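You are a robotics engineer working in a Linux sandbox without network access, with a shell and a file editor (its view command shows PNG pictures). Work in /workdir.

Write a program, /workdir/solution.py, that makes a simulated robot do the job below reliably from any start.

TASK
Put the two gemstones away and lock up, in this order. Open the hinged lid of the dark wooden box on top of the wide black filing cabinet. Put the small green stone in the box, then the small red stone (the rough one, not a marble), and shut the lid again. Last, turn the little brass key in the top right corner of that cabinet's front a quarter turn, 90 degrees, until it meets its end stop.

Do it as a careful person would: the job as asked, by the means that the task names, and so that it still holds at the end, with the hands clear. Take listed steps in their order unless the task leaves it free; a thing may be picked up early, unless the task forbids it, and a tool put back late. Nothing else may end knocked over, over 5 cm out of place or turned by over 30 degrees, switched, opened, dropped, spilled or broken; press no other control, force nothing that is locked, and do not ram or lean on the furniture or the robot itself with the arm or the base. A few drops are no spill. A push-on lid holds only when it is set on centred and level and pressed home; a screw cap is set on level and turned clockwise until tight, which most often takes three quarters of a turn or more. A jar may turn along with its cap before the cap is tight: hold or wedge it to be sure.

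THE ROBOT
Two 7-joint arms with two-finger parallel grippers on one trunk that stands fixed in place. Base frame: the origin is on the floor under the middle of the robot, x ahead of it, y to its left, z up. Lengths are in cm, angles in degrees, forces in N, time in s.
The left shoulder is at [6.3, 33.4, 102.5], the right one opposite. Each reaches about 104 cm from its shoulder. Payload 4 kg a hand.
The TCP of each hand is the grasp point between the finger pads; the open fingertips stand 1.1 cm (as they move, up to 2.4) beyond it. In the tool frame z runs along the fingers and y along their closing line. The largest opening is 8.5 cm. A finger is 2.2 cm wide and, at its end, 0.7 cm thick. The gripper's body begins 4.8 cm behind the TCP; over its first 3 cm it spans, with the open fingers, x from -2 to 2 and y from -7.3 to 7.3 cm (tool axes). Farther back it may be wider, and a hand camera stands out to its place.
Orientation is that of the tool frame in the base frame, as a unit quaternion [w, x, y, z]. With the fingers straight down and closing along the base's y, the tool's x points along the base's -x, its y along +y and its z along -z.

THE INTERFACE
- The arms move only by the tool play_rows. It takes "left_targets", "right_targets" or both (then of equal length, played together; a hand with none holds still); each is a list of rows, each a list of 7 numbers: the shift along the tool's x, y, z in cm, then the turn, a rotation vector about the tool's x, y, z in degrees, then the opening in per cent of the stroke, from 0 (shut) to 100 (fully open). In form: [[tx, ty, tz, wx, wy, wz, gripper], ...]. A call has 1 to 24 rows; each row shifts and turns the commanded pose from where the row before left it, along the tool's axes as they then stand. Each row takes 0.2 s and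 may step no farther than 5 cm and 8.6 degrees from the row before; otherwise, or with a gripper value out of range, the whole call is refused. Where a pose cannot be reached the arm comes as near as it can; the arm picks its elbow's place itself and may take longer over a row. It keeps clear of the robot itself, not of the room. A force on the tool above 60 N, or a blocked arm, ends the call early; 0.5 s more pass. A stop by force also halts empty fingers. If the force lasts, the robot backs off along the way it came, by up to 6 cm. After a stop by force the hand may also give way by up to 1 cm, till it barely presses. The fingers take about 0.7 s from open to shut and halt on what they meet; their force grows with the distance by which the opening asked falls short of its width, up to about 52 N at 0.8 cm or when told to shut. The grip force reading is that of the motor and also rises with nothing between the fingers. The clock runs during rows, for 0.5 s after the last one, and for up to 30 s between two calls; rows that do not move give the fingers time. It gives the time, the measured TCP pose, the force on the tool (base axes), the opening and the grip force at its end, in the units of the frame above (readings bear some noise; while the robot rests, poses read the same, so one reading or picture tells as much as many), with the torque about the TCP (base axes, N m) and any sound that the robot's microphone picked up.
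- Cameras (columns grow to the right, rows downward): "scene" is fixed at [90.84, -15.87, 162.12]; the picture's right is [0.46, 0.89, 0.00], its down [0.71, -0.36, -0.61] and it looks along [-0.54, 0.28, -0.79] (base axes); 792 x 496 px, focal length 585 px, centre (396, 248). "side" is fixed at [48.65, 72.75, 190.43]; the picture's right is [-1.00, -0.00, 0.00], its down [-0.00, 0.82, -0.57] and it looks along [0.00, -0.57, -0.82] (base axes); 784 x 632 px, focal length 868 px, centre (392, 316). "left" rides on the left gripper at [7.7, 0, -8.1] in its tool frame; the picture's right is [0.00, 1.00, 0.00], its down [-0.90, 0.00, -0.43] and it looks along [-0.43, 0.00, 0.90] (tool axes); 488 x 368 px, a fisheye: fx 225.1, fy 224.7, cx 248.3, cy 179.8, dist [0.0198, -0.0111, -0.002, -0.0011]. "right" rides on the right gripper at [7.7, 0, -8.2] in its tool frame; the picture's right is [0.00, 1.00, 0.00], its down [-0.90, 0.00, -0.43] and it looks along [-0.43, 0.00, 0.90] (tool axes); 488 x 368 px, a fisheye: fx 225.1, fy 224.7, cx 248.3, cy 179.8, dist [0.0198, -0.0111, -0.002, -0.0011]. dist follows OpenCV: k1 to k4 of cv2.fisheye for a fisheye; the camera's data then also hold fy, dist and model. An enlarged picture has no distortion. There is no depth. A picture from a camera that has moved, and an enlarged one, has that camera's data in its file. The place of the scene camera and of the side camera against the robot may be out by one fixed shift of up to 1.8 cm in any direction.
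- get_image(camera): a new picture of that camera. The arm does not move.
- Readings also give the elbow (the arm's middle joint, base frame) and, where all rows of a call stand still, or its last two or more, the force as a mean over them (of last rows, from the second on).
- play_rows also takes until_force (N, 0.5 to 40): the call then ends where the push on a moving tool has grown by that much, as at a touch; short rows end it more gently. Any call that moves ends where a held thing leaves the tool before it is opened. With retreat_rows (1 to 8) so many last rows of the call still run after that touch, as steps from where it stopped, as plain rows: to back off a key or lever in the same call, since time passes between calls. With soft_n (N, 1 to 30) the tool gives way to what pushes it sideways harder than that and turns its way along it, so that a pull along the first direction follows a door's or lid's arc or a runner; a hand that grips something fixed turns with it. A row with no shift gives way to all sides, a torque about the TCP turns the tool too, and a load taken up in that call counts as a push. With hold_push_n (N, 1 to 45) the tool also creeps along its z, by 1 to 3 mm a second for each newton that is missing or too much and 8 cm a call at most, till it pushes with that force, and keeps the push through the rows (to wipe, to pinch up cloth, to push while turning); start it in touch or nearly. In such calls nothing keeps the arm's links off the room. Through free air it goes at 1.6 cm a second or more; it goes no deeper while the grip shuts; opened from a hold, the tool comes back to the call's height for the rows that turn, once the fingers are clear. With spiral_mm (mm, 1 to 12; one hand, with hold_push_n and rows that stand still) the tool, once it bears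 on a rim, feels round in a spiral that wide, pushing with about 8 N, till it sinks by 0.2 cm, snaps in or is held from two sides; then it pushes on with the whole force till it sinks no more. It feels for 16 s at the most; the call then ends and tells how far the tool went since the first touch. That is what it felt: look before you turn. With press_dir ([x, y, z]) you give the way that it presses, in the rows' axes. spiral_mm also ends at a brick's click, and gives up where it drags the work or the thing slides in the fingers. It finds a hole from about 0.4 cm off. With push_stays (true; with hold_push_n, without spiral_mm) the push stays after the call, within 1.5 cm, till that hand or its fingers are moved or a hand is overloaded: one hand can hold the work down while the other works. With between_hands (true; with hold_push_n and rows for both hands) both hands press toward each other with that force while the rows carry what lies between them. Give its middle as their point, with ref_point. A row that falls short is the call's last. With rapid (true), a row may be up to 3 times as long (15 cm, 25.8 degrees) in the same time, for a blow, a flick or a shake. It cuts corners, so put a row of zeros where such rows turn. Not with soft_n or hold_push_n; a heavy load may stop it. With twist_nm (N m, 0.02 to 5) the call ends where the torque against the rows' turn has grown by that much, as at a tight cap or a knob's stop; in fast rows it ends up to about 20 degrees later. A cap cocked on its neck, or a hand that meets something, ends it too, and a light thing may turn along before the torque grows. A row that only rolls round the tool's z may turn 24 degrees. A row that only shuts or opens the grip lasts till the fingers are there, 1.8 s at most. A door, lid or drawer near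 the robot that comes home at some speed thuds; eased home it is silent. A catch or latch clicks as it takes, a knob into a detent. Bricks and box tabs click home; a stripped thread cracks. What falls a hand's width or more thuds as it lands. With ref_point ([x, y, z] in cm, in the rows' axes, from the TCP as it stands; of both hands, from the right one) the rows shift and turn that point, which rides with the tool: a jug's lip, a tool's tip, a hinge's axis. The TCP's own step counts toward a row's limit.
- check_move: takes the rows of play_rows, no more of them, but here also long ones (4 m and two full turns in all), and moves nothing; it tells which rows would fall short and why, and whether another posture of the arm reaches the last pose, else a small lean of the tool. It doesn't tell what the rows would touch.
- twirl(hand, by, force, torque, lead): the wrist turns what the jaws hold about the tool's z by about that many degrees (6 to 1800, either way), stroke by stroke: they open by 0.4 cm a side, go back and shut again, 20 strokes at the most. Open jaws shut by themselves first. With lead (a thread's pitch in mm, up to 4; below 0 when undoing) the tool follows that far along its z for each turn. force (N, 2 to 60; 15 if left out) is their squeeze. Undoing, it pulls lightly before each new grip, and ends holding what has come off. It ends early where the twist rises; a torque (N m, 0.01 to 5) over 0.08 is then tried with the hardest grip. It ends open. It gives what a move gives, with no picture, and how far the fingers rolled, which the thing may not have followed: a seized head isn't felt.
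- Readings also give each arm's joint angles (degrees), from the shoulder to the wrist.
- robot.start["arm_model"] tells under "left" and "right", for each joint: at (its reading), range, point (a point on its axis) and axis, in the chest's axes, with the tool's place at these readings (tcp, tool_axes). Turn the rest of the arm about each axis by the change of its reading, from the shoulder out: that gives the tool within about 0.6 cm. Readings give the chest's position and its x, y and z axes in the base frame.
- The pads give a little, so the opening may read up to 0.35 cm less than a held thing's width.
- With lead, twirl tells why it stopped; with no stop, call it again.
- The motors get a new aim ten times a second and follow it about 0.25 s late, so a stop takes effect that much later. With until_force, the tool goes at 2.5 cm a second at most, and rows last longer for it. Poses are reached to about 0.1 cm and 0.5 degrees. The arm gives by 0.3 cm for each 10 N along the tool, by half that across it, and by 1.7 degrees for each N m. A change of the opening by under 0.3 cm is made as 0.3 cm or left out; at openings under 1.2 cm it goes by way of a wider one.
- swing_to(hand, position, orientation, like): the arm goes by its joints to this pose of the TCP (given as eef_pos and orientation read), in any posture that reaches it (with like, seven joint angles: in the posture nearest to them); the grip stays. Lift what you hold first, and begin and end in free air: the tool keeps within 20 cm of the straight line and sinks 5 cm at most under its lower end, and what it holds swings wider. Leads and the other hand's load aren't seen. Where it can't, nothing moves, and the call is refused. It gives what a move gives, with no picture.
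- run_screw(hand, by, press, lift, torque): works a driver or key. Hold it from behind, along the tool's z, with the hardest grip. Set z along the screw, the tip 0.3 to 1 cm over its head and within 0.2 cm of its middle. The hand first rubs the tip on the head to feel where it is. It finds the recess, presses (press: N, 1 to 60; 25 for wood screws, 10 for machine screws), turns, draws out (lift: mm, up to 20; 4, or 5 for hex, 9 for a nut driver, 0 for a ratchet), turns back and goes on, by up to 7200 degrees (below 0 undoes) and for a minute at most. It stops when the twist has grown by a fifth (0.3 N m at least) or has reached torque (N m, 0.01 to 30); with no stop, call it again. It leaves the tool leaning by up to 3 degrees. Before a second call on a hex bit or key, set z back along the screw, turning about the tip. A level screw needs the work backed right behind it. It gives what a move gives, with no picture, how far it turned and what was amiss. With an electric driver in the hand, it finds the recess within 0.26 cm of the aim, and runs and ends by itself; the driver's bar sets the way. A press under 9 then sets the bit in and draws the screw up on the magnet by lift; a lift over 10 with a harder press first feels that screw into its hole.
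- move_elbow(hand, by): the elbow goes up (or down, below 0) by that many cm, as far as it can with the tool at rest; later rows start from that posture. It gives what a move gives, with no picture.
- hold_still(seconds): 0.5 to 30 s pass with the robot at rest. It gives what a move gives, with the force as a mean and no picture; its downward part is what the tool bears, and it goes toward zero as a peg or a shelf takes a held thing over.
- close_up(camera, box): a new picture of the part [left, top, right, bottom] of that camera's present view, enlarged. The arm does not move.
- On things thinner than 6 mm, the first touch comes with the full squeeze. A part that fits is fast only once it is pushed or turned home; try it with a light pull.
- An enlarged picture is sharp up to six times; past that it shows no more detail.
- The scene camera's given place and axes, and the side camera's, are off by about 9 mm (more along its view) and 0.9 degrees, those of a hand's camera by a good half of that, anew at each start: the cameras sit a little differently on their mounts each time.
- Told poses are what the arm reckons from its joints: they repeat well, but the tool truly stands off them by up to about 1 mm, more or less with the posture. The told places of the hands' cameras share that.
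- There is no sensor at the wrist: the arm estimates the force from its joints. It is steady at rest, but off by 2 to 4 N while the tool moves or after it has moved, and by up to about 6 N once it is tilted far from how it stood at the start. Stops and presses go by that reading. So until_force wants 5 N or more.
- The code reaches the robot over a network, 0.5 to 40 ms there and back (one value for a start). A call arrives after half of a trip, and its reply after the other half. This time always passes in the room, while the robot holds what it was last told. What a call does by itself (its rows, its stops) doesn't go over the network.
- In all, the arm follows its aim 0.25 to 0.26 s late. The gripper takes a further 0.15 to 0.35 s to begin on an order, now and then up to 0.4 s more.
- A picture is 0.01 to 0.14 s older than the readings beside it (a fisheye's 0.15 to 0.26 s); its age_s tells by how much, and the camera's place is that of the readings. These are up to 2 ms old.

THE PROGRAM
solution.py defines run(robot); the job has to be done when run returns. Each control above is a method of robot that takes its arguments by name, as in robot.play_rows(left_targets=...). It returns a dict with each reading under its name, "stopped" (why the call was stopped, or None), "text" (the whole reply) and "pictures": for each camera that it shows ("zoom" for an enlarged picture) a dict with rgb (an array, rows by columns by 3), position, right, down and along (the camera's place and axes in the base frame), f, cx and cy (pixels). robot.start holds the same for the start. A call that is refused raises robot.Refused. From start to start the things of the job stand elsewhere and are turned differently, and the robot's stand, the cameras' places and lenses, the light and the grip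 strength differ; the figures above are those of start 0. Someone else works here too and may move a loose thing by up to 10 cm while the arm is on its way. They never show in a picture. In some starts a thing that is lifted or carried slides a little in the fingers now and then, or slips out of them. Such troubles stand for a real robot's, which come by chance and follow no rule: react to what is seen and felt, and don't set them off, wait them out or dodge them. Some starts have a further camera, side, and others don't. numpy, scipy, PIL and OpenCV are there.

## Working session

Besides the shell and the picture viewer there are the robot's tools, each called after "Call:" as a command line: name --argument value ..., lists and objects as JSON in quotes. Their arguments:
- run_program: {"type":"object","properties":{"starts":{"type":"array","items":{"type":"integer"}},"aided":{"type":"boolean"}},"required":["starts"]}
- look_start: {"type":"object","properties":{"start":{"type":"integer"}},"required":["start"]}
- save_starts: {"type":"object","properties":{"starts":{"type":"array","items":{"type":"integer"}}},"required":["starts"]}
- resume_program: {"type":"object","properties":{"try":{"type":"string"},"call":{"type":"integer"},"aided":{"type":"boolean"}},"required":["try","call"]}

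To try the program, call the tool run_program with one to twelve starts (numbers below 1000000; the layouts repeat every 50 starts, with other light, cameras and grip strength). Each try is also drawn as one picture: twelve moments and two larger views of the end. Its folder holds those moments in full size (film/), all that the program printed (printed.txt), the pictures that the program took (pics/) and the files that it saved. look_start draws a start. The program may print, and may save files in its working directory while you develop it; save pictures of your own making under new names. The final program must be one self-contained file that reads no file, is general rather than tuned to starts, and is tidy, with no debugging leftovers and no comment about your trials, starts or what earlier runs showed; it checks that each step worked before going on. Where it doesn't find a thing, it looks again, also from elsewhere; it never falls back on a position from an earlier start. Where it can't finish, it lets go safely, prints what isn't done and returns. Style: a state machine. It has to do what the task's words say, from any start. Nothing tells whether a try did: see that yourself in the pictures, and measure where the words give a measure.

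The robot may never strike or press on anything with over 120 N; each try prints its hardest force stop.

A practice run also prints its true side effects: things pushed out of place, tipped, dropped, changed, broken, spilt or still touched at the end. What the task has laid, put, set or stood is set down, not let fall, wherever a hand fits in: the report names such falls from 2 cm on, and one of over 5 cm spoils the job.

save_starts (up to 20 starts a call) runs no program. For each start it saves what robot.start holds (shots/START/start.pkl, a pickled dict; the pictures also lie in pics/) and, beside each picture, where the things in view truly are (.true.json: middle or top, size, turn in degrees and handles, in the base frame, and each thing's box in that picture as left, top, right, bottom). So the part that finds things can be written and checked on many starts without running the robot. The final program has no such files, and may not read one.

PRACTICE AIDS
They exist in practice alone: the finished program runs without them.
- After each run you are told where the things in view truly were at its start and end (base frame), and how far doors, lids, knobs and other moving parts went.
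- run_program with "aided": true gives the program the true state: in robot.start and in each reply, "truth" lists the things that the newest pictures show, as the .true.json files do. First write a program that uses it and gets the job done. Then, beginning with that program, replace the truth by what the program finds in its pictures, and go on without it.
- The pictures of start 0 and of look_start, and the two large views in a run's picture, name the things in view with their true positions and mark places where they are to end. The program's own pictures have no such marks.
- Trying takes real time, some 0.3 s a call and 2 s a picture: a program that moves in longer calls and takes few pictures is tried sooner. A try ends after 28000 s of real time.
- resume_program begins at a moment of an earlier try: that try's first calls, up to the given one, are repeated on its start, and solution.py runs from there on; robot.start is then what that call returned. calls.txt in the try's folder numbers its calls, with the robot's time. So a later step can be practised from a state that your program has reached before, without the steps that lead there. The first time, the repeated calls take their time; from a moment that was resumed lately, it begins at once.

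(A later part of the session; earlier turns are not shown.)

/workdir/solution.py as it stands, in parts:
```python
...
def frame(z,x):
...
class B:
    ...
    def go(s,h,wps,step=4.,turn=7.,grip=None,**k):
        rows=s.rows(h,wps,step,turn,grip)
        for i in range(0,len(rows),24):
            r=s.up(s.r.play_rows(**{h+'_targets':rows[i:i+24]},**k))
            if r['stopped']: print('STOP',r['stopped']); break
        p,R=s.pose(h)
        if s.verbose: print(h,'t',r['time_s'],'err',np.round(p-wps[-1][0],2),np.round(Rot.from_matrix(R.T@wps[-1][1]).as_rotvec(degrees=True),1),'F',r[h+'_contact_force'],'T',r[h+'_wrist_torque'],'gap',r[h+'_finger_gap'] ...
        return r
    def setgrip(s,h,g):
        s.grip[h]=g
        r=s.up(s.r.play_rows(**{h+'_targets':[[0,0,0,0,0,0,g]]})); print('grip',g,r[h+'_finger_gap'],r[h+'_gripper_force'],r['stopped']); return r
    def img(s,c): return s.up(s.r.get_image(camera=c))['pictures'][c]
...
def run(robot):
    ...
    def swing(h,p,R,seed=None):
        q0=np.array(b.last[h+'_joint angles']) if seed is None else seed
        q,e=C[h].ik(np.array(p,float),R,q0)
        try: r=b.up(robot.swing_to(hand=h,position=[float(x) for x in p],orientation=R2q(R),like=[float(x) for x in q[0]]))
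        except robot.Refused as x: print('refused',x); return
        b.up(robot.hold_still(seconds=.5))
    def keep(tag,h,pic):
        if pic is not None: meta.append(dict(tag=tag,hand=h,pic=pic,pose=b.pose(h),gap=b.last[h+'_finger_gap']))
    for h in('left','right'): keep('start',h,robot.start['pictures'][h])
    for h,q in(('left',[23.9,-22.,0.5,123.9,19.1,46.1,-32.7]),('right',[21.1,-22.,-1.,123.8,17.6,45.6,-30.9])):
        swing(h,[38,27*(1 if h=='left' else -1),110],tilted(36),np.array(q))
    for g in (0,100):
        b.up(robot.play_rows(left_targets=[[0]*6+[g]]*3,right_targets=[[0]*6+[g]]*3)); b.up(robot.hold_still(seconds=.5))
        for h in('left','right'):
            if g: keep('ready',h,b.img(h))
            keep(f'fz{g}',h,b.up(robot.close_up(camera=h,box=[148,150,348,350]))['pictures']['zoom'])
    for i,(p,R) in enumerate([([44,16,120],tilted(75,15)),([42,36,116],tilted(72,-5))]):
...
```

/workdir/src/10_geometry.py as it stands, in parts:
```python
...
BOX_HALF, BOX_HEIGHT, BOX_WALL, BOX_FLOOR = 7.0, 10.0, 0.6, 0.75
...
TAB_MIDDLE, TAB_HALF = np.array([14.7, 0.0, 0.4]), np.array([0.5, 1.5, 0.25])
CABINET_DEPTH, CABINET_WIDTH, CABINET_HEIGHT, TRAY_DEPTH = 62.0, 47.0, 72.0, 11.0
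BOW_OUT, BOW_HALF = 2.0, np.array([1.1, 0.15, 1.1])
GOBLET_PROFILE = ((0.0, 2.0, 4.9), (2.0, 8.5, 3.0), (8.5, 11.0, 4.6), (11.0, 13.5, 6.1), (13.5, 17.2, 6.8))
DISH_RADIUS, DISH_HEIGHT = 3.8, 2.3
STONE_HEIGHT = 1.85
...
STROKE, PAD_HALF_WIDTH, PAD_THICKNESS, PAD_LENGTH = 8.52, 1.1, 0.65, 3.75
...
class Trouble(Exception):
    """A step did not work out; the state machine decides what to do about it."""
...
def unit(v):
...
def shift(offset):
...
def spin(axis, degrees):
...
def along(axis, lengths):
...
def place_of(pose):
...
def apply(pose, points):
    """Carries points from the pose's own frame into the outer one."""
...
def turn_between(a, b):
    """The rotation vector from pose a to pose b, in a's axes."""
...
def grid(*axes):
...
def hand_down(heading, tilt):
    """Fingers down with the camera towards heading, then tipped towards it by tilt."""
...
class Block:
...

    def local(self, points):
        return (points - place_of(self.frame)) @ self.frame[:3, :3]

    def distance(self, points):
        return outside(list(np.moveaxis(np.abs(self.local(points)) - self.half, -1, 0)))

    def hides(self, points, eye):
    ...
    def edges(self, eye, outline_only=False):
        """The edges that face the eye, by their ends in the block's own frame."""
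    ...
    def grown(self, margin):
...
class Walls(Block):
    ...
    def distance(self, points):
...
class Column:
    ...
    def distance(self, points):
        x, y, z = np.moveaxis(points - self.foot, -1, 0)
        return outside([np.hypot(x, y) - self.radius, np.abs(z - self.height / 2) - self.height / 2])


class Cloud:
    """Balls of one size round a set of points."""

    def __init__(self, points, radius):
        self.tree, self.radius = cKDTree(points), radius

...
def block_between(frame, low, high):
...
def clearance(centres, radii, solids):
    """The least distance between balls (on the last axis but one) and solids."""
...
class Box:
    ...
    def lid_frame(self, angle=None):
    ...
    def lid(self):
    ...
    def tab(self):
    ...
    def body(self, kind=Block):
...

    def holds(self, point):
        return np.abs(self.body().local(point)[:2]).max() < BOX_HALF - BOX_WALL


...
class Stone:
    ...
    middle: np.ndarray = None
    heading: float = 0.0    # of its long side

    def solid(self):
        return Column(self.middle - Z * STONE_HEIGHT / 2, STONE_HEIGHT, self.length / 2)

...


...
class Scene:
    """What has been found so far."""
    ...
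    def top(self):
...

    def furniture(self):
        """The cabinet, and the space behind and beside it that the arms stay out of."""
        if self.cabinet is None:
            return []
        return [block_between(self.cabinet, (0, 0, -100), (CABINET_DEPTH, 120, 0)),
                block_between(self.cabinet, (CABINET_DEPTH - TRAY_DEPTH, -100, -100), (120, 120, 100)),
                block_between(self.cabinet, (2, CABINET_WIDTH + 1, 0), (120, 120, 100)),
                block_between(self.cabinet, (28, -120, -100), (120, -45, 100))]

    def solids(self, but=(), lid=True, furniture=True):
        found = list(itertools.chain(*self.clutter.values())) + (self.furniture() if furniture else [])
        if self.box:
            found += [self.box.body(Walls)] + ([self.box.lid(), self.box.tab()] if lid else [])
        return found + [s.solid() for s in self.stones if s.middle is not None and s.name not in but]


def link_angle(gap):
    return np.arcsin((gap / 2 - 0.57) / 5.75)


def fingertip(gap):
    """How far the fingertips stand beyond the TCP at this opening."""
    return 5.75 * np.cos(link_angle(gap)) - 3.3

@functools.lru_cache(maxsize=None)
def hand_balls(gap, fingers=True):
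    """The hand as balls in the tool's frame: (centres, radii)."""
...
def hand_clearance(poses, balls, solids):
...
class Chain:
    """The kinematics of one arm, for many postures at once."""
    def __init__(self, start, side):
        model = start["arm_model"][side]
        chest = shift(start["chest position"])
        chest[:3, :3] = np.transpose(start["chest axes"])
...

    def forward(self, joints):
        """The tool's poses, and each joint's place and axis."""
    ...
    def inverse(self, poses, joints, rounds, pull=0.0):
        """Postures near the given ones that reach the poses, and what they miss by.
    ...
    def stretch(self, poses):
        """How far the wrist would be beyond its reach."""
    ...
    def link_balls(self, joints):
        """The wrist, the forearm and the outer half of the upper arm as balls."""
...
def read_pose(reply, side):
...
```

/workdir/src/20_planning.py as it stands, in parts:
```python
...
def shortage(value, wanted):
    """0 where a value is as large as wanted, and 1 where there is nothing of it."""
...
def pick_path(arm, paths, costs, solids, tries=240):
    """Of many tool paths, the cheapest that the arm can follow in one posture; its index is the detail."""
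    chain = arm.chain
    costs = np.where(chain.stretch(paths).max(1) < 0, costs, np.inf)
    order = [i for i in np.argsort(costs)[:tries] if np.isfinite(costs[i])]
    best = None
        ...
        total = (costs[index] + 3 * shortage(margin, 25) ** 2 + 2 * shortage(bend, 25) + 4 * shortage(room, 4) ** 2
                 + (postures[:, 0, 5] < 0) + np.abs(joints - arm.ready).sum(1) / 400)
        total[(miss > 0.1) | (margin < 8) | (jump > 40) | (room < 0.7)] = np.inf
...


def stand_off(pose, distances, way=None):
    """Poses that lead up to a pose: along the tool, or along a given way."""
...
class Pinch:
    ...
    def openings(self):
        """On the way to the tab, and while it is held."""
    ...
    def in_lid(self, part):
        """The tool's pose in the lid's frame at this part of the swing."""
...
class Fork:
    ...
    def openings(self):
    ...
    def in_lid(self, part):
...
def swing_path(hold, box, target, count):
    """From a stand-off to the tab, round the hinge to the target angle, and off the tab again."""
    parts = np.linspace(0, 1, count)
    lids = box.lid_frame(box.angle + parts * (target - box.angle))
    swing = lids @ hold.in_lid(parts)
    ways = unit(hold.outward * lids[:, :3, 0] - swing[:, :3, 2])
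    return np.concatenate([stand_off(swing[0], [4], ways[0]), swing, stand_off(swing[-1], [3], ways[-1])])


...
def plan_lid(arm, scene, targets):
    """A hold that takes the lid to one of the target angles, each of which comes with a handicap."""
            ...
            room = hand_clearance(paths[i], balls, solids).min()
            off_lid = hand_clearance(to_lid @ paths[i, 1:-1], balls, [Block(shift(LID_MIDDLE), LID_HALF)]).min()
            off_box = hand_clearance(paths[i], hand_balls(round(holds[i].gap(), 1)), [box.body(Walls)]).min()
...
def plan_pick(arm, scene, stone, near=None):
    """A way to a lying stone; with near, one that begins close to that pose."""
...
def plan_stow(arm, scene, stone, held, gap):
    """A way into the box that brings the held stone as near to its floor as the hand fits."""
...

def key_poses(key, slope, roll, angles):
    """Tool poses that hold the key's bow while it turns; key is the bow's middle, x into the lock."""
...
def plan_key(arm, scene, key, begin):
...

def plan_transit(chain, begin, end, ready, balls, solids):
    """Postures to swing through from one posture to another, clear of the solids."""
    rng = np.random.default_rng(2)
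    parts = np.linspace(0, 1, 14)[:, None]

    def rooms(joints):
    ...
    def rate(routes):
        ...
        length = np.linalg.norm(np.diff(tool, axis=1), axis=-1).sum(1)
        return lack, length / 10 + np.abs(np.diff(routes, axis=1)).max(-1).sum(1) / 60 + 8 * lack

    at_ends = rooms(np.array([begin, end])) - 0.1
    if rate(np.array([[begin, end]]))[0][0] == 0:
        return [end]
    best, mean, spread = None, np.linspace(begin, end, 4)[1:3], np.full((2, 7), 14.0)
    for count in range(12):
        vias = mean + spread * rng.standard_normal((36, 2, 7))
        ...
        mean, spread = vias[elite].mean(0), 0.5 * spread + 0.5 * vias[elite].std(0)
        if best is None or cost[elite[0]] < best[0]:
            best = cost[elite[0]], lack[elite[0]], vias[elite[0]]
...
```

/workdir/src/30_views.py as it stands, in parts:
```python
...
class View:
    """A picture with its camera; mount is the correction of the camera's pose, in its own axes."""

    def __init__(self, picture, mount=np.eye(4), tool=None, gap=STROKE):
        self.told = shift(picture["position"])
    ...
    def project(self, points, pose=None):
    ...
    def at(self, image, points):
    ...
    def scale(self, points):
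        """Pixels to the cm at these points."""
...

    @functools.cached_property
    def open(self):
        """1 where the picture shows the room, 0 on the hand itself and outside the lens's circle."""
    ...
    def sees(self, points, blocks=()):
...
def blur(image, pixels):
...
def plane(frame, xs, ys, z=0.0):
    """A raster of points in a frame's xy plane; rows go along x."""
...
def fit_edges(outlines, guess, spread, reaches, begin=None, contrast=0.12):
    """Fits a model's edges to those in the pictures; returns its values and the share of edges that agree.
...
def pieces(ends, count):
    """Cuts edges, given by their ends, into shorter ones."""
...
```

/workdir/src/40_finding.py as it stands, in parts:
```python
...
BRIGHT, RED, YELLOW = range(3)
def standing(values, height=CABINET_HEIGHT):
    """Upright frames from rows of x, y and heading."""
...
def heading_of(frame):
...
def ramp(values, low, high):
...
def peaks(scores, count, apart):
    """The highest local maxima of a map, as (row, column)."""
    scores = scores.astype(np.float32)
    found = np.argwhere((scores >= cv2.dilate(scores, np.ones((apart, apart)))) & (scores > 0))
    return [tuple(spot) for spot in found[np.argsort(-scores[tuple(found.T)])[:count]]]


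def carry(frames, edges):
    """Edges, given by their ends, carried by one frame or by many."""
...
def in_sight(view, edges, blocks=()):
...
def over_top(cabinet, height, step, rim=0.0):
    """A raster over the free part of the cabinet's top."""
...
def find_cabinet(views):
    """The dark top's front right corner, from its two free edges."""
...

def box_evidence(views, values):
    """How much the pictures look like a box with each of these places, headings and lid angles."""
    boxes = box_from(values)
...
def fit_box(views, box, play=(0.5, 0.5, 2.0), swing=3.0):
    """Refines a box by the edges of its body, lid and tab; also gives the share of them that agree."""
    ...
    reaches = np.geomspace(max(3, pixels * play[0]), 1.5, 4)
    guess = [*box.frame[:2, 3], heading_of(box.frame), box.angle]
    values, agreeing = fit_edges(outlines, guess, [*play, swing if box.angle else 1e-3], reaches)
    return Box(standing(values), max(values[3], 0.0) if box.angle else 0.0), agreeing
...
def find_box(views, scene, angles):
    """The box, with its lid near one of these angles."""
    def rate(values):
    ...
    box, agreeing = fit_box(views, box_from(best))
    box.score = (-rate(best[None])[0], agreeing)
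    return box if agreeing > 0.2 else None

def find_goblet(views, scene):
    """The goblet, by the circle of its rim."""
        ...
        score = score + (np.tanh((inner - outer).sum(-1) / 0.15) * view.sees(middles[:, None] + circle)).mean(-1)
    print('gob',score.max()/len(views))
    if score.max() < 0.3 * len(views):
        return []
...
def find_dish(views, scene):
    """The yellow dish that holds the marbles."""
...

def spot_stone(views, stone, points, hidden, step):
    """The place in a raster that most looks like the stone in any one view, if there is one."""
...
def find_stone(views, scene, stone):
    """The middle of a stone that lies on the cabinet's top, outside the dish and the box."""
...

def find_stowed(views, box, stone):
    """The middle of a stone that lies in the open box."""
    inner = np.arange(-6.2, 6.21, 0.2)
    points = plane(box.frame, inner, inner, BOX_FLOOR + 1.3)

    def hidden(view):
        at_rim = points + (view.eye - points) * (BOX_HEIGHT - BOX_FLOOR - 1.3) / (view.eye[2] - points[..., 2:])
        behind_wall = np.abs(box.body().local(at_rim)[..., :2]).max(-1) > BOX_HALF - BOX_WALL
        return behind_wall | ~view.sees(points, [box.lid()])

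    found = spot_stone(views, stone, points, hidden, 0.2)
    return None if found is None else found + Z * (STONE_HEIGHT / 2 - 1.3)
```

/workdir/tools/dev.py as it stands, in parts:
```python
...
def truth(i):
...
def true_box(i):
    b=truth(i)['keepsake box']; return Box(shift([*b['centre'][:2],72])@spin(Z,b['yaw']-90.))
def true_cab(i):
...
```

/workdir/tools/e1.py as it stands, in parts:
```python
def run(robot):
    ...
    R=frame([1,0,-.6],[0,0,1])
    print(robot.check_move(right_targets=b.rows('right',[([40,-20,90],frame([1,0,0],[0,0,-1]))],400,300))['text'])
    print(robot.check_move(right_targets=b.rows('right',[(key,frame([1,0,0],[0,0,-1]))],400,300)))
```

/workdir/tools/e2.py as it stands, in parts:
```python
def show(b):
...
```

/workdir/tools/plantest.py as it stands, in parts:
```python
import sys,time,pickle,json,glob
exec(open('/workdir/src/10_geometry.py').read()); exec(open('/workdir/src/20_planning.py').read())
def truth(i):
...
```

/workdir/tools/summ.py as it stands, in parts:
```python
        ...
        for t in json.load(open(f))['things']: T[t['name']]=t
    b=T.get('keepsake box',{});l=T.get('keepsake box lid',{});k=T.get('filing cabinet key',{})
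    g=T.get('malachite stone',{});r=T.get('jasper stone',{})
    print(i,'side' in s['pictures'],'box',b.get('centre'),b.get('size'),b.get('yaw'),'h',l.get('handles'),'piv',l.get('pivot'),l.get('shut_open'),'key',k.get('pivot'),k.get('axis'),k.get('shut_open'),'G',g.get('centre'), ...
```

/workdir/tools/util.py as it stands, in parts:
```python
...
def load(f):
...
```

```bash
cd /workdir; python3 - <<'E'
s=open('src/10_geometry.py').read()
s=s.replace('''    def holds(self, point):''','''    def walls(self):
        inner = BOX_HALF - BOX_WALL
        return [block_between(self.frame @ spin(Z, turn), (inner, -BOX_HALF, 0), (BOX_HALF, BOX_HALF, BOX_HEIGHT))
                for turn in (0.0, 90.0, 180.0, 270.0)]

    def holds(self, point):''')
s=s.replace('''    def local(self, points):
        return (points - place_of(self.frame)) @ self.frame[:3, :3]
''','''    def local(self, points):
        return (points - place_of(self.frame)) @ self.frame[:3, :3]

    def corners(self):
        return apply(self.frame, np.stack(grid(*[(1, -1)] * 3), -1) * self.half)
''')
s=s.replace('''np.abs(z - self.height / 2) - self.height / 2])


class Cloud''','''np.abs(z - self.height / 2) - self.height / 2])

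    def hides(self, points, eye):
        low, high = (-0.9 * self.radius, -0.9 * self.radius, 0), (0.9 * self.radius, 0.9 * self.radius, self.height)
        return block_between(shift(self.foot), low, high).hides(points, eye)


class Cloud''')
a=s.index("    def furniture(self):"); b=s.index("def link_angle")
s=s[:a]+'''    def furniture(self):
        """The cabinet, and the space round it that the arms stay out of: the tray behind it, the marble
        run that overhangs it on the left, the shelves on the right, and its top till that has been seen."""
        if self.cabinet is None:
            return []
        zones = [((0, 0, -100), (CABINET_DEPTH, 120, 0)), ((CABINET_DEPTH - TRAY_DEPTH, -100, -100), (120, 120, 100)),
                 ((2, CABINET_WIDTH + 1.5, 0), (120, 120, 100)), ((28, -120, -100), (120, -45, 100))]
        zones += [] if self.box else [((-3, -3, 0), (120, 120, 27))]
        return [block_between(self.cabinet, *zone) for zone in zones] + [Column(apply(self.cabinet, [27.5, 54.5, 27]), 40, 15)]

    def solids(self, but=(), lid=True, furniture=True):
        found = list(itertools.chain(*self.clutter.values())) + (self.furniture() if furniture else [])
        if self.box:
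            found += [self.box.body(Walls)] + ([self.box.lid(), self.box.tab()] if lid else [])
        return found + [s.solid() for s in self.stones if s.middle is not None and s.name not in but]

    def screens(self):
        """What may stand in a camera's way."""
        return self.clutter.get("goblet", []) + (self.box.walls() + [self.box.lid()] if self.box else [])


'''+s[b:]
s=s.replace("    heading: float = 0.0    # of its long side\n","    heading: float = 0.0    # of its long side\n    stowed: bool = False\n")
s=s.replace("CABINET_DEPTH, CABINET_WIDTH, CABINET_HEIGHT, TRAY_DEPTH = 62.0, 47.0, 72.0, 11.0","CABINET_DEPTH, CABINET_WIDTH, CABINET_HEIGHT, TRAY_DEPTH = 61.5, 47.5, 72.0, 11.0")
s=s.replace("DISH_RADIUS, DISH_HEIGHT = 3.8, 2.3","DISH_RADIUS, DISH_HEIGHT = 3.7, 2.3")
open('src/10_geometry.py','w').write(s)

s=open('src/20_planning.py').read()
s=s.replace('''    costs = np.where(chain.stretch(paths).max(1) < 0, costs, np.inf)
''','''    costs = np.where(chain.stretch(paths).max(1) < 0, costs + arm.whim(len(costs)), np.inf)
''')
s=s.replace("np.abs(joints - arm.ready).sum(1) / 400)","np.abs(joints - arm.joints).sum(1) / 350)")
s=s.replace('''    """From a stand-off to the tab, round the hinge to the target angle, and off the tab again."""
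    parts = np.linspace(0, 1, count)
    lids = box.lid_frame(box.angle + parts * (target - box.angle))
    swing = lids @ hold.in_lid(parts)
    ways = unit(hold.outward * lids[:, :3, 0] - swing[:, :3, 2])
    return np.concatenate([stand_off(swing[0], [4], ways[0]), swing, stand_off(swing[-1], [3], ways[-1])])
''','''    """By two stand-offs to the tab, round the hinge to the target angle, and off the tab again."""
    parts = np.linspace(0, 1, count)
    lids = box.lid_frame(box.angle + parts * (target - box.angle))
    swing = lids @ hold.in_lid(parts)
    ways = unit(hold.outward * lids[:, :3, 0] - swing[:, :3, 2])
    near, away = stand_off(swing[0], [3.5], ways[0]), stand_off(swing[-1], [4.5], ways[-1])
    return np.concatenate([stand_off(near[0], [7], unit(ways[0] + Z)), near, swing, away])
''')
s=s.replace("to_lid @ paths[i, 1:-1]","to_lid @ paths[i, 2:-1]")
a=s.index("def plan_transit")
s=s[:a]+'''def plan_look(arm, scene, points, distance, towards=Z, apart=()):
    """A pose from which the hand's camera sees most of the points from about this far and this side.

    It keeps away from the places in apart, from which pictures have been taken already.
    """
    rng, count, middle = np.random.default_rng(3), 2500, points.mean(0)
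    ways = unit(unit(towards) + 0.33 * rng.standard_normal((count, 3)))
    eyes = middle + ways * distance * rng.uniform(0.8, 1.3, (count, 1))
    outward = np.degrees(np.arctan2(*(middle - arm.chain.shoulder)[1::-1]))
    poses = hand_down(outward + rng.uniform(-60, 60, count), rng.uniform(0, 75, count))
    poses = shift(eyes - apply(poses, apply(np.linalg.inv(arm.sight.tool), arm.sight.eye))) @ poses
    keep = arm.chain.stretch(poses) < -0.5
    if not keep.any():
        return None
    poses, eyes, ways = poses[keep], eyes[keep], ways[keep]
    seen = arm.sight.sees(apply(arm.sight.tool @ np.linalg.inv(poses), points))
    for screen in scene.screens():
        seen &= ~screen.hides(points, eyes[:, None])
    costs = 12 * (1 - seen.mean(1)) + 6 * (1 - ways @ unit(towards)) + np.linalg.norm(eyes - middle, axis=1) / distance * 2
    for eye in apart:
        costs += 6 * shortage(np.linalg.norm(eyes - eye, axis=1), 22)
    best = np.argsort(costs)[:300]
    room = hand_clearance(poses[best], hand_balls(STROKE), scene.solids() + arm.chain.trunk)
    costs = np.where(room > 3, costs[best] + 3 * shortage(room, 8), np.inf)
    return pick_path(arm, poses[best, None], costs, scene.solids(), tries=90)


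'''+s[a:]
s=s.replace('''def plan_transit(chain, begin, end, ready, balls, solids):
    """Postures to swing through from one posture to another, clear of the solids."""
    rng = np.random.default_rng(2)
''','''def plan_transit(arm, end, balls, solids, floor=None):
    """Postures to swing through to a posture, clear of the solids; with floor, low over that block if it can be."""
    chain, begin, ready, rng = arm.chain, arm.joints, arm.ready, np.random.default_rng(2)
''')
s=s.replace('''        return lack, length / 10 + np.abs(np.diff(routes, axis=1)).max(-1).sum(1) / 60 + 8 * lack
''','''        cost = length / 10 + np.abs(np.diff(routes, axis=1)).max(-1).sum(1) / 60 + 8 * lack
        if floor:
            beyond = np.maximum(np.abs(floor.local(tool)[..., :2]) - floor.half[:2] + 4, 0).max(-1)
            cost += beyond.mean(1) + 0.1 * floor.distance(tool).max(1)
        return lack, cost
''')
s=s.replace('''    if rate(np.array([[begin, end]]))[0][0] == 0:
        return [end]
    best, mean, spread = None, np.linspace(begin, end, 4)[1:3], np.full((2, 7), 14.0)
''','''    mean, spread = np.linspace(begin, end, 4)[1:3], np.full((2, 7), 14.0)
    (lack,), (cost,) = rate(np.array([[begin, *mean, end]]))
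    if lack == 0 and not floor:
        return [end]
    best = cost - 0.5, lack, []
''').replace("if best is None or cost[elite[0]] < best[0]:","if cost[elite[0]] < best[0]:")
s=s.replace("    parts = np.linspace(0, 1, 14)[:, None]\n","    parts = np.linspace(0, 1, 12)[:, None]\n")
open('src/20_planning.py','w').write(s)

s=open('src/40_finding.py').read()
s=s.replace("    print('gob',score.max()/len(views))\n    if score.max() < 0.3 * len(views):","    if score.max() < 0.8:")
a=s.index("def find_stowed")
s=s[:a]+'''def find_stowed(views, box, stone):
    """The middle of a stone that lies in the open box."""
    inner = np.arange(-6.2, 6.21, 0.2)
    points, screens = plane(box.frame, inner, inner, BOX_FLOOR + 1.3), box.walls() + [box.lid()]
    found = spot_stone(views, stone, points, lambda view: ~view.sees(points, screens), 0.2)
    return None if found is None else found + Z * (STONE_HEIGHT / 2 - 1.3)


def measure_stone(view, scene, stone):
    """A stone's middle and heading from close by, if it lies about where it was last seen."""
    span = np.arange(-5, 5, 0.08)
    points = plane(shift(stone.middle), span, span, 0.25)
    screens = [scene.box.body(), scene.box.lid()]
    share = ramp(view.at(view.tones[..., RED], points), *stone.tint) * view.sees(points, screens)
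    share[clearance(points[..., None, :], -0.5, scene.clutter.get("dish", [])) < 0] = 0
    mask = (blur(share.astype(np.float32), 2.5) > 0.3).astype(np.uint8)
    outlines = cv2.findContours(mask, cv2.RETR_EXTERNAL, cv2.CHAIN_APPROX_NONE)[0]
    if not outlines:
        return None
    moments = cv2.moments(cv2.convexHull(max(outlines, key=cv2.contourArea)))
    if not 0.25 < moments["m00"] * 0.08 ** 2 / (stone.length * stone.width) < 1.6:
        return None
    middle = points[int(round(moments["m01"] / moments["m00"])), int(round(moments["m10"] / moments["m00"]))]
    heading = np.degrees(np.arctan2(2 * moments["mu11"], moments["mu02"] - moments["mu20"])) / 2
    return middle - 0.25 * Z, heading


def spot_key(views, cabinet):
    """The brass that stands out of the top right corner of the cabinet's front."""
    x, y, z = grid([-BOW_OUT], np.arange(0.5, 12, 0.25), np.arange(-8, -0.5, 0.25))
    points = apply(cabinet, np.stack([x, y, z], -1))
    seen = np.array([view.sees(points) for view in views])
    brass = np.array([ramp(view.at(view.soft_tones[..., YELLOW], points), 0.06, 0.3) for view in views])
    scores = (brass * seen).sum(0) / np.maximum(seen.sum(0), 2)
    return points[scores > 0.8 * scores.max()].mean(0) if scores.max() > 0.25 else None


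def fit_key(views, cabinet, middle, angle, play):
    """The middle of the key's bow and its angle, with the share of its edges that agree."""
    def bow(values):
        return Block(standing([*values[:2], heading_of(cabinet)], values[2]) @ spin(X, values[3]), BOW_HALF)

    def outlines(values):
        block = bow(values)
        shown = [(view, pieces(block.edges(view.eye, outline_only=True), 3)) for view in views]
        shown = [(view, edges[in_sight(view, carry(block.frame, edges))]) for view, edges in shown]
        return [(view.tones * np.float32([0.3, 0.5, 1.5]),
                 lambda trial, view=view, edges=edges: view.project(carry(bow(trial).frame, edges))) for view, edges in shown]

    pixels = max(view.scale(middle) for view in views)
    reaches = np.geomspace(max(3, pixels * play[0]), 2, 5)
    values, agreeing = fit_edges(outlines, [*middle, angle], [play[0]] * 3 + [play[1]], reaches)
    return values[:3], values[3], agreeing
'''
open('src/40_finding.py','w').write(s)
E
cat > src/50_arm.py <<'E'

# ---------------------------------------------------------------- the arms

class Arm:
    """One arm with its gripper and its camera."""
    SEEDS = np.array([[15, 30, swivel, 70, 0, bend, roll] for swivel, bend, roll in
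                      [(0, 55, -120), (0, 55, 0), (0, 55, 120), (0, -45, -120), (0, -45, 0), (0, -45, 120),
                       (45, 55, -60), (-45, 55, 60)]], float)

    def __init__(self, robot, side):
        self.robot, self.side, self.chain = robot, side, Chain(robot.start, side)
        self.read(robot.start)
        self.asked, self.mount, self.sight = STROKE, np.eye(4), None
        self.doubt, self.rng = 0.0, np.random.default_rng(4)
        rest = shift([34, np.sign(self.chain.shoulder[1]) * 33, 112]) @ hand_down(0.0, 37)
        self.ready = self.chain.inverse(rest[None], np.array([[20, -20, 0, 120, 0, 45, -30.0]]), 50, pull=0.5)[0][0]

    def at_rest(self):
        """The room that this arm takes up while it waits."""
        hand = apply(self.chain.forward(self.ready)[0], hand_balls(STROKE)[0])
        return [Cloud(self.chain.link_balls(self.ready)[0], 7.0), Cloud(hand, 4.0)]

    def seeds(self):
        return np.vstack([self.SEEDS, self.joints])

    def whim(self, count):
        """Noise on the costs of plans, so that a step that failed is tried in another way."""
        return self.doubt * self.rng.random(count)

    def read(self, reply):
        self.pose, self.joints = read_pose(reply, self.side), np.array(reply[self.side + "_joint angles"])
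        self.gap, self.squeeze = reply[self.side + "_finger_gap"], reply[self.side + "_gripper_force"]
        return reply.get("stopped")

    def rows(self, poses, step, turn):
        rows, pose = [], self.pose
        for goal in poses:
            twist, way = turn_between(pose, goal), place_of(goal) - place_of(pose)
            count = int(np.ceil(max(np.linalg.norm(way) / step, np.linalg.norm(twist) / turn, 0.1)))
            for _ in range(count):
                rows.append([*map(float, [*way / count @ pose[:3, :3], *twist / count]), 100 * self.asked / STROKE])
                pose = shift(way / count) @ pose @ spin(twist / count, 1.0)
        return rows

    def move(self, poses, step=3.0, turn=6.0, **stops):
        """Takes the tool straight through the poses; tells why it was stopped, if it was."""
        rows = self.rows(poses, step, turn)
        for begin in range(0, len(rows), 24):
            stopped = self.read(self.robot.play_rows(**{self.side + "_targets": rows[begin:begin + 24]}, **stops))
            if stopped:
                return stopped
        return None

    def reach(self, poses, **options):
        """As move, where nothing should be in the way."""
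        stopped = self.move(poses, **options)
        if stopped or np.linalg.norm(place_of(self.pose) - place_of(poses[-1])) > 0.8:
            raise Trouble(f"the {self.side} hand did not get there ({stopped})")

    def check(self, poses):
        rows = self.rows(poses, 400, 360)
        if "every row is in reach" not in self.robot.check_move(**{self.side + "_targets": rows})["text"]:
            raise Trouble(f"the {self.side} arm cannot follow the path")

    def grip(self, gap):
        gap = float(np.clip(gap, 0, STROKE))
        if abs(gap - self.asked) > 0.05:
            self.asked = gap
            self.read(self.robot.play_rows(**{self.side + "_targets": [[0] * 6 + [100 * gap / STROKE]]}))

    def swing(self, joints, splits=2):
        """Goes by the joints to a posture nearby."""
        pose, begin = self.chain.forward(joints)[0], self.joints
        try:
            reply = self.robot.swing_to(hand=self.side, position=place_of(pose).tolist(), like=joints.tolist(),
                                        orientation=np.roll(Rotation.from_matrix(pose[:3, :3]).as_quat(), 1).tolist())
        except self.robot.Refused:
            if not splits:
                return self.reach([pose])
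            self.swing((begin + joints) / 2, splits - 1)
            return self.swing(joints, splits - 1)
        if self.read(reply):
            raise Trouble(f"the {self.side} arm was stopped on its way ({reply['stopped']})")

    def travel(self, joints, scene, load=None):
        """Goes round everything in the scene to a posture; load is the stone in the fingers."""
        centres, radii = hand_balls(round(max(self.gap, self.asked), 1))
        if load:
            centres, radii = np.vstack([centres, 1.7 * Z]), np.append(radii, load.length / 2)
        floor = block_between(scene.cabinet, (0, 0, -1), (CABINET_DEPTH, CABINET_WIDTH, 0)) if load else None
        for via in plan_transit(self, joints, (centres, radii), scene.solids() + self.chain.trunk, floor):
            hops = int(np.ceil(np.max(np.abs(via - self.joints) / [40, 40, 40, 40, 60, 60, 190]) - 0.01))
            for posture in np.linspace(self.joints, via, hops + 1)[1:]:
                self.swing(posture)

    def settle(self):
        self.read(self.robot.hold_still(seconds=0.5))

    def picture(self, box=None):
        """A view through the hand's camera; with box, that part of it enlarged."""
        if box is None:
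            picture = self.robot.get_image(camera=self.side)["pictures"][self.side]
        else:
            picture = self.robot.close_up(camera=self.side, box=box)["pictures"]["zoom"]
        return View(picture, self.mount, self.pose, self.gap, self.sight.cast if self.sight else None)

    def look(self):
        self.settle()
        return self.picture()

    def look_at(self, point, radius):
        """An enlarged view of the room round a point."""
        point = apply(self.sight.tool @ np.linalg.inv(self.pose), point)
        size = np.array(self.sight.rgb.shape[1::-1])
        half = np.clip(radius * self.sight.scale(point), 35, 125)
        middle = np.clip(self.sight.project(point), half + 25, size - half - 25)
        self.settle()
        return self.picture([int(edge) for edge in (*middle - half, *middle + half)])

    def calibrate(self):
        """Finds how the camera truly sits on the hand, from where it sees the fingers."""
        views = []
        for gap in (0, STROKE):
            self.grip(gap)
            self.settle()
            views.append(self.picture([138, 150, 358, 340]))
        mount = calibrate(*views)
        if mount is None:
            raise Trouble(f"the {self.side} camera does not see the fingers clearly")
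        self.mount = mount
        self.sight = self.picture()
E
cat > src/60_job.py <<'E'

# ---------------------------------------------------------------- the job

class Job:
    """The state machine. Each state is a method that returns the next one, or None at the end."""
    TRIES, STEPS = 5, 70
    OPENINGS = ((97, 0), (90, 1.5), (82, 3), (74, 4.5), (66, 6))

    def __init__(self, robot):
        self.robot = robot
        self.right, self.left = self.arms = Arm(robot, "right"), Arm(robot, "left")
        self.right.chain.trunk += self.left.at_rest()
        self.left.chain.trunk += self.right.at_rest()
        self.arm = self.right                       # the arm at work; the other one waits
        self.scene = Scene(stones=[Stone("green", 3.5, 2.7, (-0.15, -0.35)), Stone("red", 4.0, 3.1, (0.27, 0.4))])
        self.load = self.held = None                # the stone in the fingers, and its frame in the tool's
        self.way_out = []                           # poses that lead the hand back into the open
        self.lid_swings, self.key_turned = 0, False
        self.failures = Counter()

    def run(self):
        state = self.prepare
        for _ in range(self.STEPS):
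            try:
                state = state()
            except (Trouble, self.robot.Refused) as trouble:
                print(f"{state.__name__}: {trouble}")
                state = self.after_trouble(state)
            if state is None:
                break
        self.finish()

    def after_trouble(self, state):
        step = state.__name__, len(self.loose_stones())
        self.failures[step] += 1
        for arm in self.arms:
            arm.doubt = 0.8 * (self.failures[step] - 1)
        return self.recover if self.failures[step] < self.TRIES else None

    def loose_stones(self):
        return [stone for stone in self.scene.stones if not stone.stowed]

    # -- moves and looks that the states share

    def best_plan(self, planner, good):
        """The arm for a task, with its plan: the one at work if it is good enough, else the better one."""
        offers = []
        for arm in [self.arm] if self.load else self.arms:
            plan = planner(arm)
            if plan:
                offers.append((plan.cost + (arm is self.left), arm, plan))
                if plan.cost < good:
                    break
        return min(offers, key=lambda offer: offer[0])[1:] if offers else (None, None)

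    def go(self, arm, plan):
        """Brings an arm to the beginning of its plan."""
        if not plan:
            raise Trouble("neither arm can get there")
        if arm is not self.arm:
            self.arm.travel(self.arm.ready, self.scene)
            self.arm = arm
        arm.travel(plan.joints, self.scene, self.load)
        if not self.load:
            arm.grip(plan.gap or STROKE)

    def withdraw(self):
        if self.way_out:
            poses, self.way_out = self.way_out, []
            self.arm.move(poses)

    def view_of(self, points, distance, towards=Z, apart=()):
        """Takes a camera to where it sees the points well."""
        points, eyes = points.reshape(-1, 3), [view.eye for view in apart]

        def planner(arm):
            return plan_look(arm, self.scene, points, distance, towards, eyes)

        plan = planner(self.arm)
        self.go(*((self.arm, plan) if plan and plan.cost < 9 else self.best_plan(planner, 9)))

    def overview(self, earlier, height=5.0):
        """A new view of the cabinet's top, above all of what the earlier ones did not show."""
        points = over_top(self.scene.cabinet, height, 4.0).reshape(-1, 3)
        if self.scene.box:
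            points = points[self.scene.box.body().distance(points) > 1]
        unseen = ~np.any([view.sees(points, self.scene.screens()) for view in earlier] + [np.zeros(len(points))], 0)
        self.view_of(points[unseen] if unseen.sum() > 3 else points, 45, apart=earlier)
        return self.arm.look()

    def refit_box(self, views):
        """Measures the box anew from close by; it has to be about where it was."""
        box, agreeing = fit_box(views, self.scene.box)
        if agreeing < 0.25 or box_evidence(views[-1:], box_values(box)[None])[0] < 0.5:
            raise Trouble("the box is not where it was")
        self.scene.box = box

    # -- states

    def prepare(self):
        """Both arms take up their waiting places and check their cameras; they look for the cabinet."""
        views = []
        for arm in self.arms:
            arm.travel(arm.ready, self.scene)
            if arm.sight is None:
                arm.calibrate()
            views += [arm.sight, View(self.robot.start["pictures"][arm.side], arm.mount,
                                      read_pose(self.robot.start, arm.side), cast=arm.sight.cast)]
        self.scene.cabinet = find_cabinet(views)
        if self.scene.cabinet is None:
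            raise Trouble("the cabinet is not in sight")
        return self.survey

    def survey(self):
        """Looks the whole top over, from new places till the box is found."""
        scene, views = self.scene, []
        angles = {0.0, round(scene.box.angle) if scene.box else 0.0} | ({60.0, 90.0} if self.lid_swings else set())
        for count in range(1, 6):
            views.append(self.overview(views))
            if count == 1:
                continue
            if scene.box is None:
                cabinet = find_cabinet(views + [arm.sight for arm in self.arms])
                scene.cabinet = scene.cabinet if cabinet is None else cabinet
            scene.clutter = {"goblet": find_goblet(views, scene), "dish": find_dish(views, scene)}
            box = find_box(views, scene, angles)
            if box:
                scene.box = box
                for stone in self.loose_stones():
                    stone.middle = None if stone is self.load else find_stone(views, scene, stone)
                return self.inspect if box.angle else self.decide
        raise Trouble("the box is not in sight")

    def inspect(self):
        """Looks at the box from above: how its lid stands, and what is in it."""
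        scene, box = self.scene, self.scene.box
        floor = plane(box.frame, *[np.linspace(-5, 5, 4)] * 2, BOX_FLOOR + 1.5).reshape(-1, 3)
        outline = np.concatenate([box.lid().grown(0.5).corners(), box.body().grown(0.5).corners()[::2]])
        self.view_of(np.concatenate([floor, outline]) if box.angle else outline, 34)
        views = [self.arm.look()]
        views.append(self.arm.picture_of(apply(box.frame, 10 * Z), 14))
        self.refit_box(views)
        for stone in scene.stones if scene.box.angle else ():
            found = None if stone is self.load else find_stowed(views, scene.box, stone)
            if found is not None:
                stone.middle, stone.stowed = found, True
        return self.decide

    def decide(self):
        angle = self.scene.box.angle
        if self.loose_stones():
            if self.load:
                return self.stow_stone
            return self.open_lid if angle < 62 or (angle < 86 and self.lid_swings < 2) else self.fetch_stone
        if angle > 0:
            return self.shut_lid
        return None if self.key_turned else self.turn_key

    def open_lid(self):
        angle = self.scene.box.angle
        targets = [target for target in self.OPENINGS if target[0] > angle + 6]
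        arm, plan = self.best_plan(lambda arm: plan_lid(arm, self.scene, targets), 5)
        if not plan and angle >= 62:
            self.lid_swings += 1
            return self.decide
        self.swing_lid(arm, plan)
        return self.inspect

    def shut_lid(self):
        targets = [(0, 0)] + [(angle, 6) for angle in (60, 72) if angle < self.scene.box.angle - 12]
        self.swing_lid(*self.best_plan(lambda arm: plan_lid(arm, self.scene, targets), 5))
        return self.inspect

    def swing_lid(self, arm, plan):
        """Takes the lid by its tab to the plan's angle."""
        self.go(arm, plan)
        (hold, target), views = plan.detail, []
        for stage in (1, 2):
            views.append(arm.look_at(place_of(self.scene.box.tab().frame), 16 - 4 * stage))
            self.refit_box(views)
            path = swing_path(hold, self.scene.box, target, 22)
            if stage == 1:
                self.way_out = [arm.pose]
                arm.reach(path[1:2])
        arm.check(path[1::2])
        self.way_out.insert(0, path[1])
        arm.reach(path[1:3], step=0.5, until_force=12)
        arm.grip(hold.openings()[1])
        if isinstance(hold, Pinch) and arm.squeeze < 6:
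            raise Trouble("the fingers missed the tab")
        self.lid_swings += 1
        stopped = arm.move(hold.eased(self.scene.box, target))
        self.way_out = [shift(place_of(path[-1]) - place_of(path[-2])) @ arm.pose]
        if stopped:
            self.way_out = [arm.pose @ along(Z, -5)]
            raise Trouble(f"the lid did not follow ({stopped})")
        arm.grip(hold.openings()[0])
        self.scene.box = replace(self.scene.box, angle=float(target))
        self.withdraw()

    def fetch_stone(self):
        scene, stone, views = self.scene, self.loose_stones()[0], []
        while stone.middle is None:
            if len(views) == 5:
                raise Trouble(f"the {stone.name} stone is not in sight")
            views.append(self.overview(views, height=1.0))
            stone.middle = find_stone(views, scene, stone)

        def planner(arm):
            plan = plan_pick(arm, scene, stone)
            if not plan:
                return None
            stow = plan_stow(arm, scene, stone, np.linalg.inv(plan.poses[-1]) @ stone.frame(), stone.width)
            return replace(plan, cost=plan.cost + (min(stow.cost, 12) if stow else 12))

        arm, plan = self.best_plan(planner, 6)
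        for _ in range(4):
            self.go(arm, plan)
            measured = measure_stone(arm.look_at(stone.middle, 7), scene, stone)
            if measured is None:
                stone.middle = None
                return self.fetch_stone
            stone.middle, stone.heading = measured
            plan = plan_pick(arm, scene, stone, near=arm.pose)
            if plan and np.linalg.norm(turn_between(arm.pose, plan.poses[0])) < 25 \
                    and np.linalg.norm(place_of(plan.poses[0] - arm.pose)) < 4:
                break
        else:
            raise Trouble(f"no steady way to the {stone.name} stone")
        arm.grip(plan.gap)
        self.way_out = list(plan.poses[2::-1])
        arm.reach(plan.poses[:3])
        arm.reach(plan.poses[3:], step=0.5, until_force=10)
        arm.grip(0)
        if arm.gap > 1.2:
            self.load, self.held = stone, np.linalg.inv(arm.pose) @ stone.frame()
        stone.middle = None
        self.withdraw()
        self.check_load()
        return self.stow_stone

    def check_load(self):
        if self.arm.gap < 1.2 or not self.load:
            self.load = None
            raise Trouble("the stone is not in the fingers")

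    def stow_stone(self):
        scene, stone, arm = self.scene, self.load, self.arm
        plan = plan_stow(arm, scene, stone, self.held, arm.gap)
        if not plan or plan.detail > 1.8:
            other = self.left if arm is self.right else self.right
            better = plan_stow(other, scene, stone, self.held, arm.gap)
            if better and (not plan or better.detail < plan.detail - 0.5) and better.detail < 1.8:
                return self.hand_over
        self.go(arm, plan)
        self.check_load()
        before = scene.box
        self.refit_box([arm.look()])
        poses = scene.box.frame @ np.linalg.inv(before.frame) @ plan.poses
        self.way_out = list(poses[-3::-1])
        arm.reach(poses[:3])
        self.check_load()
        arm.move([*poses[3:], along(Z, -0.4 * (plan.detail < 0.3)) @ poses[-1]], step=0.5, until_force=7)
        self.check_load()
        self.let_go()
        return self.inspect

    def let_go(self):
        self.arm.grip(self.arm.gap + 0.9)
        self.load = None
        self.withdraw()

    def hand_over(self):
        """Lays the stone down where both arms reach it."""
        self.lay_down()
        return self.fetch_stone

    def lay_down(self):
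        scene, stone, arm = self.scene, self.load, self.arm
        plan = plan_lay(arm, scene, stone, self.held, self.arms)
        self.go(arm, plan)
        self.way_out = list(plan.poses[-2::-1])
        arm.move([*plan.poses, along(Z, -0.6) @ plan.poses[-1]], step=0.5, until_force=7)
        self.check_load()
        stone.middle = apply(arm.pose, place_of(self.held)) * [1, 1, 0] + (scene.top() + STONE_HEIGHT / 2) * Z
        self.let_go()

    def turn_key(self):
        scene, views = self.scene, []
        corner = plane(scene.cabinet, (-3.5, -0.5), (1, 4, 8), -2.5)
        for towards in (-X + 0.6 * Z, -0.5 * X - Y + 0.6 * Z):
            self.view_of(corner, 24, towards)
            views.append(self.arm.look_at(corner.mean((0, 1)), 7))
        middle = spot_key(views, scene.cabinet)
        if middle is None:
            raise Trouble("the key is not in sight")
        middle, angle, _ = max((fit_key(views, scene.cabinet, middle, angle, (0.6, 12)) for angle in (0, 30, 60, 90)),
                               key=lambda fit: fit[2])
        if angle > 84:
            self.key_turned = True
            return self.decide

        def key_frame():
            return standing([*middle[:2], heading_of(scene.cabinet)], middle[2])

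        arm, plan = self.best_plan(lambda arm: plan_key(arm, scene, key_frame(), angle), 9)
        self.go(arm, plan)
        views.append(arm.look_at(middle, 5))
        middle, angle, _ = fit_key(views, scene.cabinet, middle, angle, (0.3, 5))
        hold = key_poses(key_frame(), *plan.detail, np.array([angle]))[0]
        self.way_out = list(stand_off(hold, [7]))
        arm.reach(stand_off(hold, [3]))
        arm.reach([hold], step=0.5, until_force=12)
        arm.grip(0.5)
        arm.move(key_poses(key_frame(), *plan.detail, np.linspace(angle, 80, 22)))
        for goal in np.arange(82, 104, 2.0):
            arm.move(key_poses(key_frame(), *plan.detail, np.array([goal])))
        self.way_out = [arm.pose @ along(Z, -7)]
        arm.grip(2.5)
        self.withdraw()
        return self.turn_key

    def recover(self):
        """Frees the hand after trouble, and looks at everything again."""
        arm = self.arm
        arm.settle()
        if self.load and arm.gap < 1.2:
            self.load = None
        if not self.load and self.way_out:
            arm.grip(max(arm.gap + 1.0, arm.asked))
        self.withdraw()
        return self.prepare if self.scene.cabinet is None else self.survey

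    def finish(self):
        """Leaves the hands empty and clear, and tells what is not done."""
        for step in (self.recover, lambda: self.load and self.lay_down(), lambda: self.arm.travel(self.arm.ready, self.scene)):
            try:
                step()
            except (Trouble, self.robot.Refused) as trouble:
                print(f"finish: {trouble}")
        undone = [f"the {stone.name} stone is not in the box" for stone in self.loose_stones()]
        undone += ["the lid is not shut"] * bool(self.scene.box and self.scene.box.angle)
        undone += ["the key is not turned"] * (not self.key_turned)
        print("Not done: " + "; ".join(undone) if undone else "Done.")


def run(robot):
    Job(robot).run()
E
python3 - <<'E'
s=open('/workdir/src/50_arm.py').read()
s=s.replace('''    def look_at(self, point, radius):
        """An enlarged view of the room round a point."""
''','''    def look_at(self, point, radius):
        self.settle()
        return self.picture_of(point, radius)

    def picture_of(self, point, radius):
        """An enlarged view of the room round a point."""
''').replace("size - half - 25)\n        self.settle()\n","size - half - 25)\n")
open('/workdir/src/50_arm.py','w').write(s)
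s=open('/workdir/src/30_views.py').read()
s=s.replace("tool=None, gap=STROKE):","tool=None, gap=STROKE, cast=None):")
s=s.replace('''.astype(np.float32)

    @property''','''.astype(np.float32)
        self.cast = self.own_cast() if cast is None else cast

    @property''')
a=s.index('''    @functools.cached_property
    def tones'''); b=s.index('''    @functools.cached_property
    def soft_tones''')
s=s[:a]+'''    def own_cast(self):
        """The colour cast, as logarithms, taking the dark parts of the picture to be grey."""
        shown = blur(self.rgb, 1.0)[self.open > 0]
        dark = shown[shown.sum(1) <= np.percentile(shown.sum(1), 35)] + 4
        return np.median(np.log(dark / dark.mean(1, keepdims=True)), 0)

    @functools.cached_property
    def tones(self):
        """Brightness, redness and yellowness, on a logarithmic scale."""
        rgb = blur(self.rgb, 0.6 if self.lens is not None else 0.9)
        red, green, blue = np.moveaxis(np.log(rgb + 4) - self.cast, -1, 0)
        return np.dstack([0.5 * np.log(rgb.mean(-1) + 8), red - green, 0.6 * (green - blue)]).astype(np.float32)

'''+s[b:]
open('/workdir/src/30_views.py','w').write(s)
s=open('/workdir/src/40_finding.py').read()
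s=s.replace('''def box_evidence(''','''def box_values(box):
    return np.array([*box.frame[:2, 3], heading_of(box.frame), box.angle])


def box_evidence(''',1).replace('''    guess = [*box.frame[:2, 3], heading_of(box.frame), box.angle]
    values, agreeing = fit_edges(outlines, guess,''','''    values, agreeing = fit_edges(outlines, box_values(box),''').replace("    box.score = (-rate(best[None])[0], agreeing)\n","")
open('/workdir/src/40_finding.py','w').write(s)
s=open('/workdir/src/10_geometry.py').read()
s=s.replace('''    def solid(self):''','''    def frame(self):
        return shift(self.middle) @ spin(Z, self.heading)

    def solid(self):''')
open('/workdir/src/10_geometry.py','w').write(s)
s=open('/workdir/src/20_planning.py').read()
s=s.replace('''@functools.lru_cache(maxsize=None)
def firmest''','''def eased_swing(hold, box, target):
    """The swing in fine steps that slow down at its end. While the lid stands up, a pinch bears down
    on the hinge a little, so that the loose box is not lifted."""
    parts = np.sin(np.linspace(0.0, 1.0, 25)[1:] * np.pi / 2) * 0.6 + np.linspace(0.0, 1.0, 25)[1:] * 0.4
    angles = box.angle + parts * (target - box.angle)
    bearing = (1 - hold.outward) * 0.1 * np.clip((angles - 30) / 40, 0, 1)
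    return box.lid_frame(angles) @ along(X, -bearing) @ hold.in_lid(parts)


@functools.lru_cache(maxsize=None)
def firmest''')
s=s.replace('''def key_poses(''','''def plan_lay(arm, scene, stone, held, arms):
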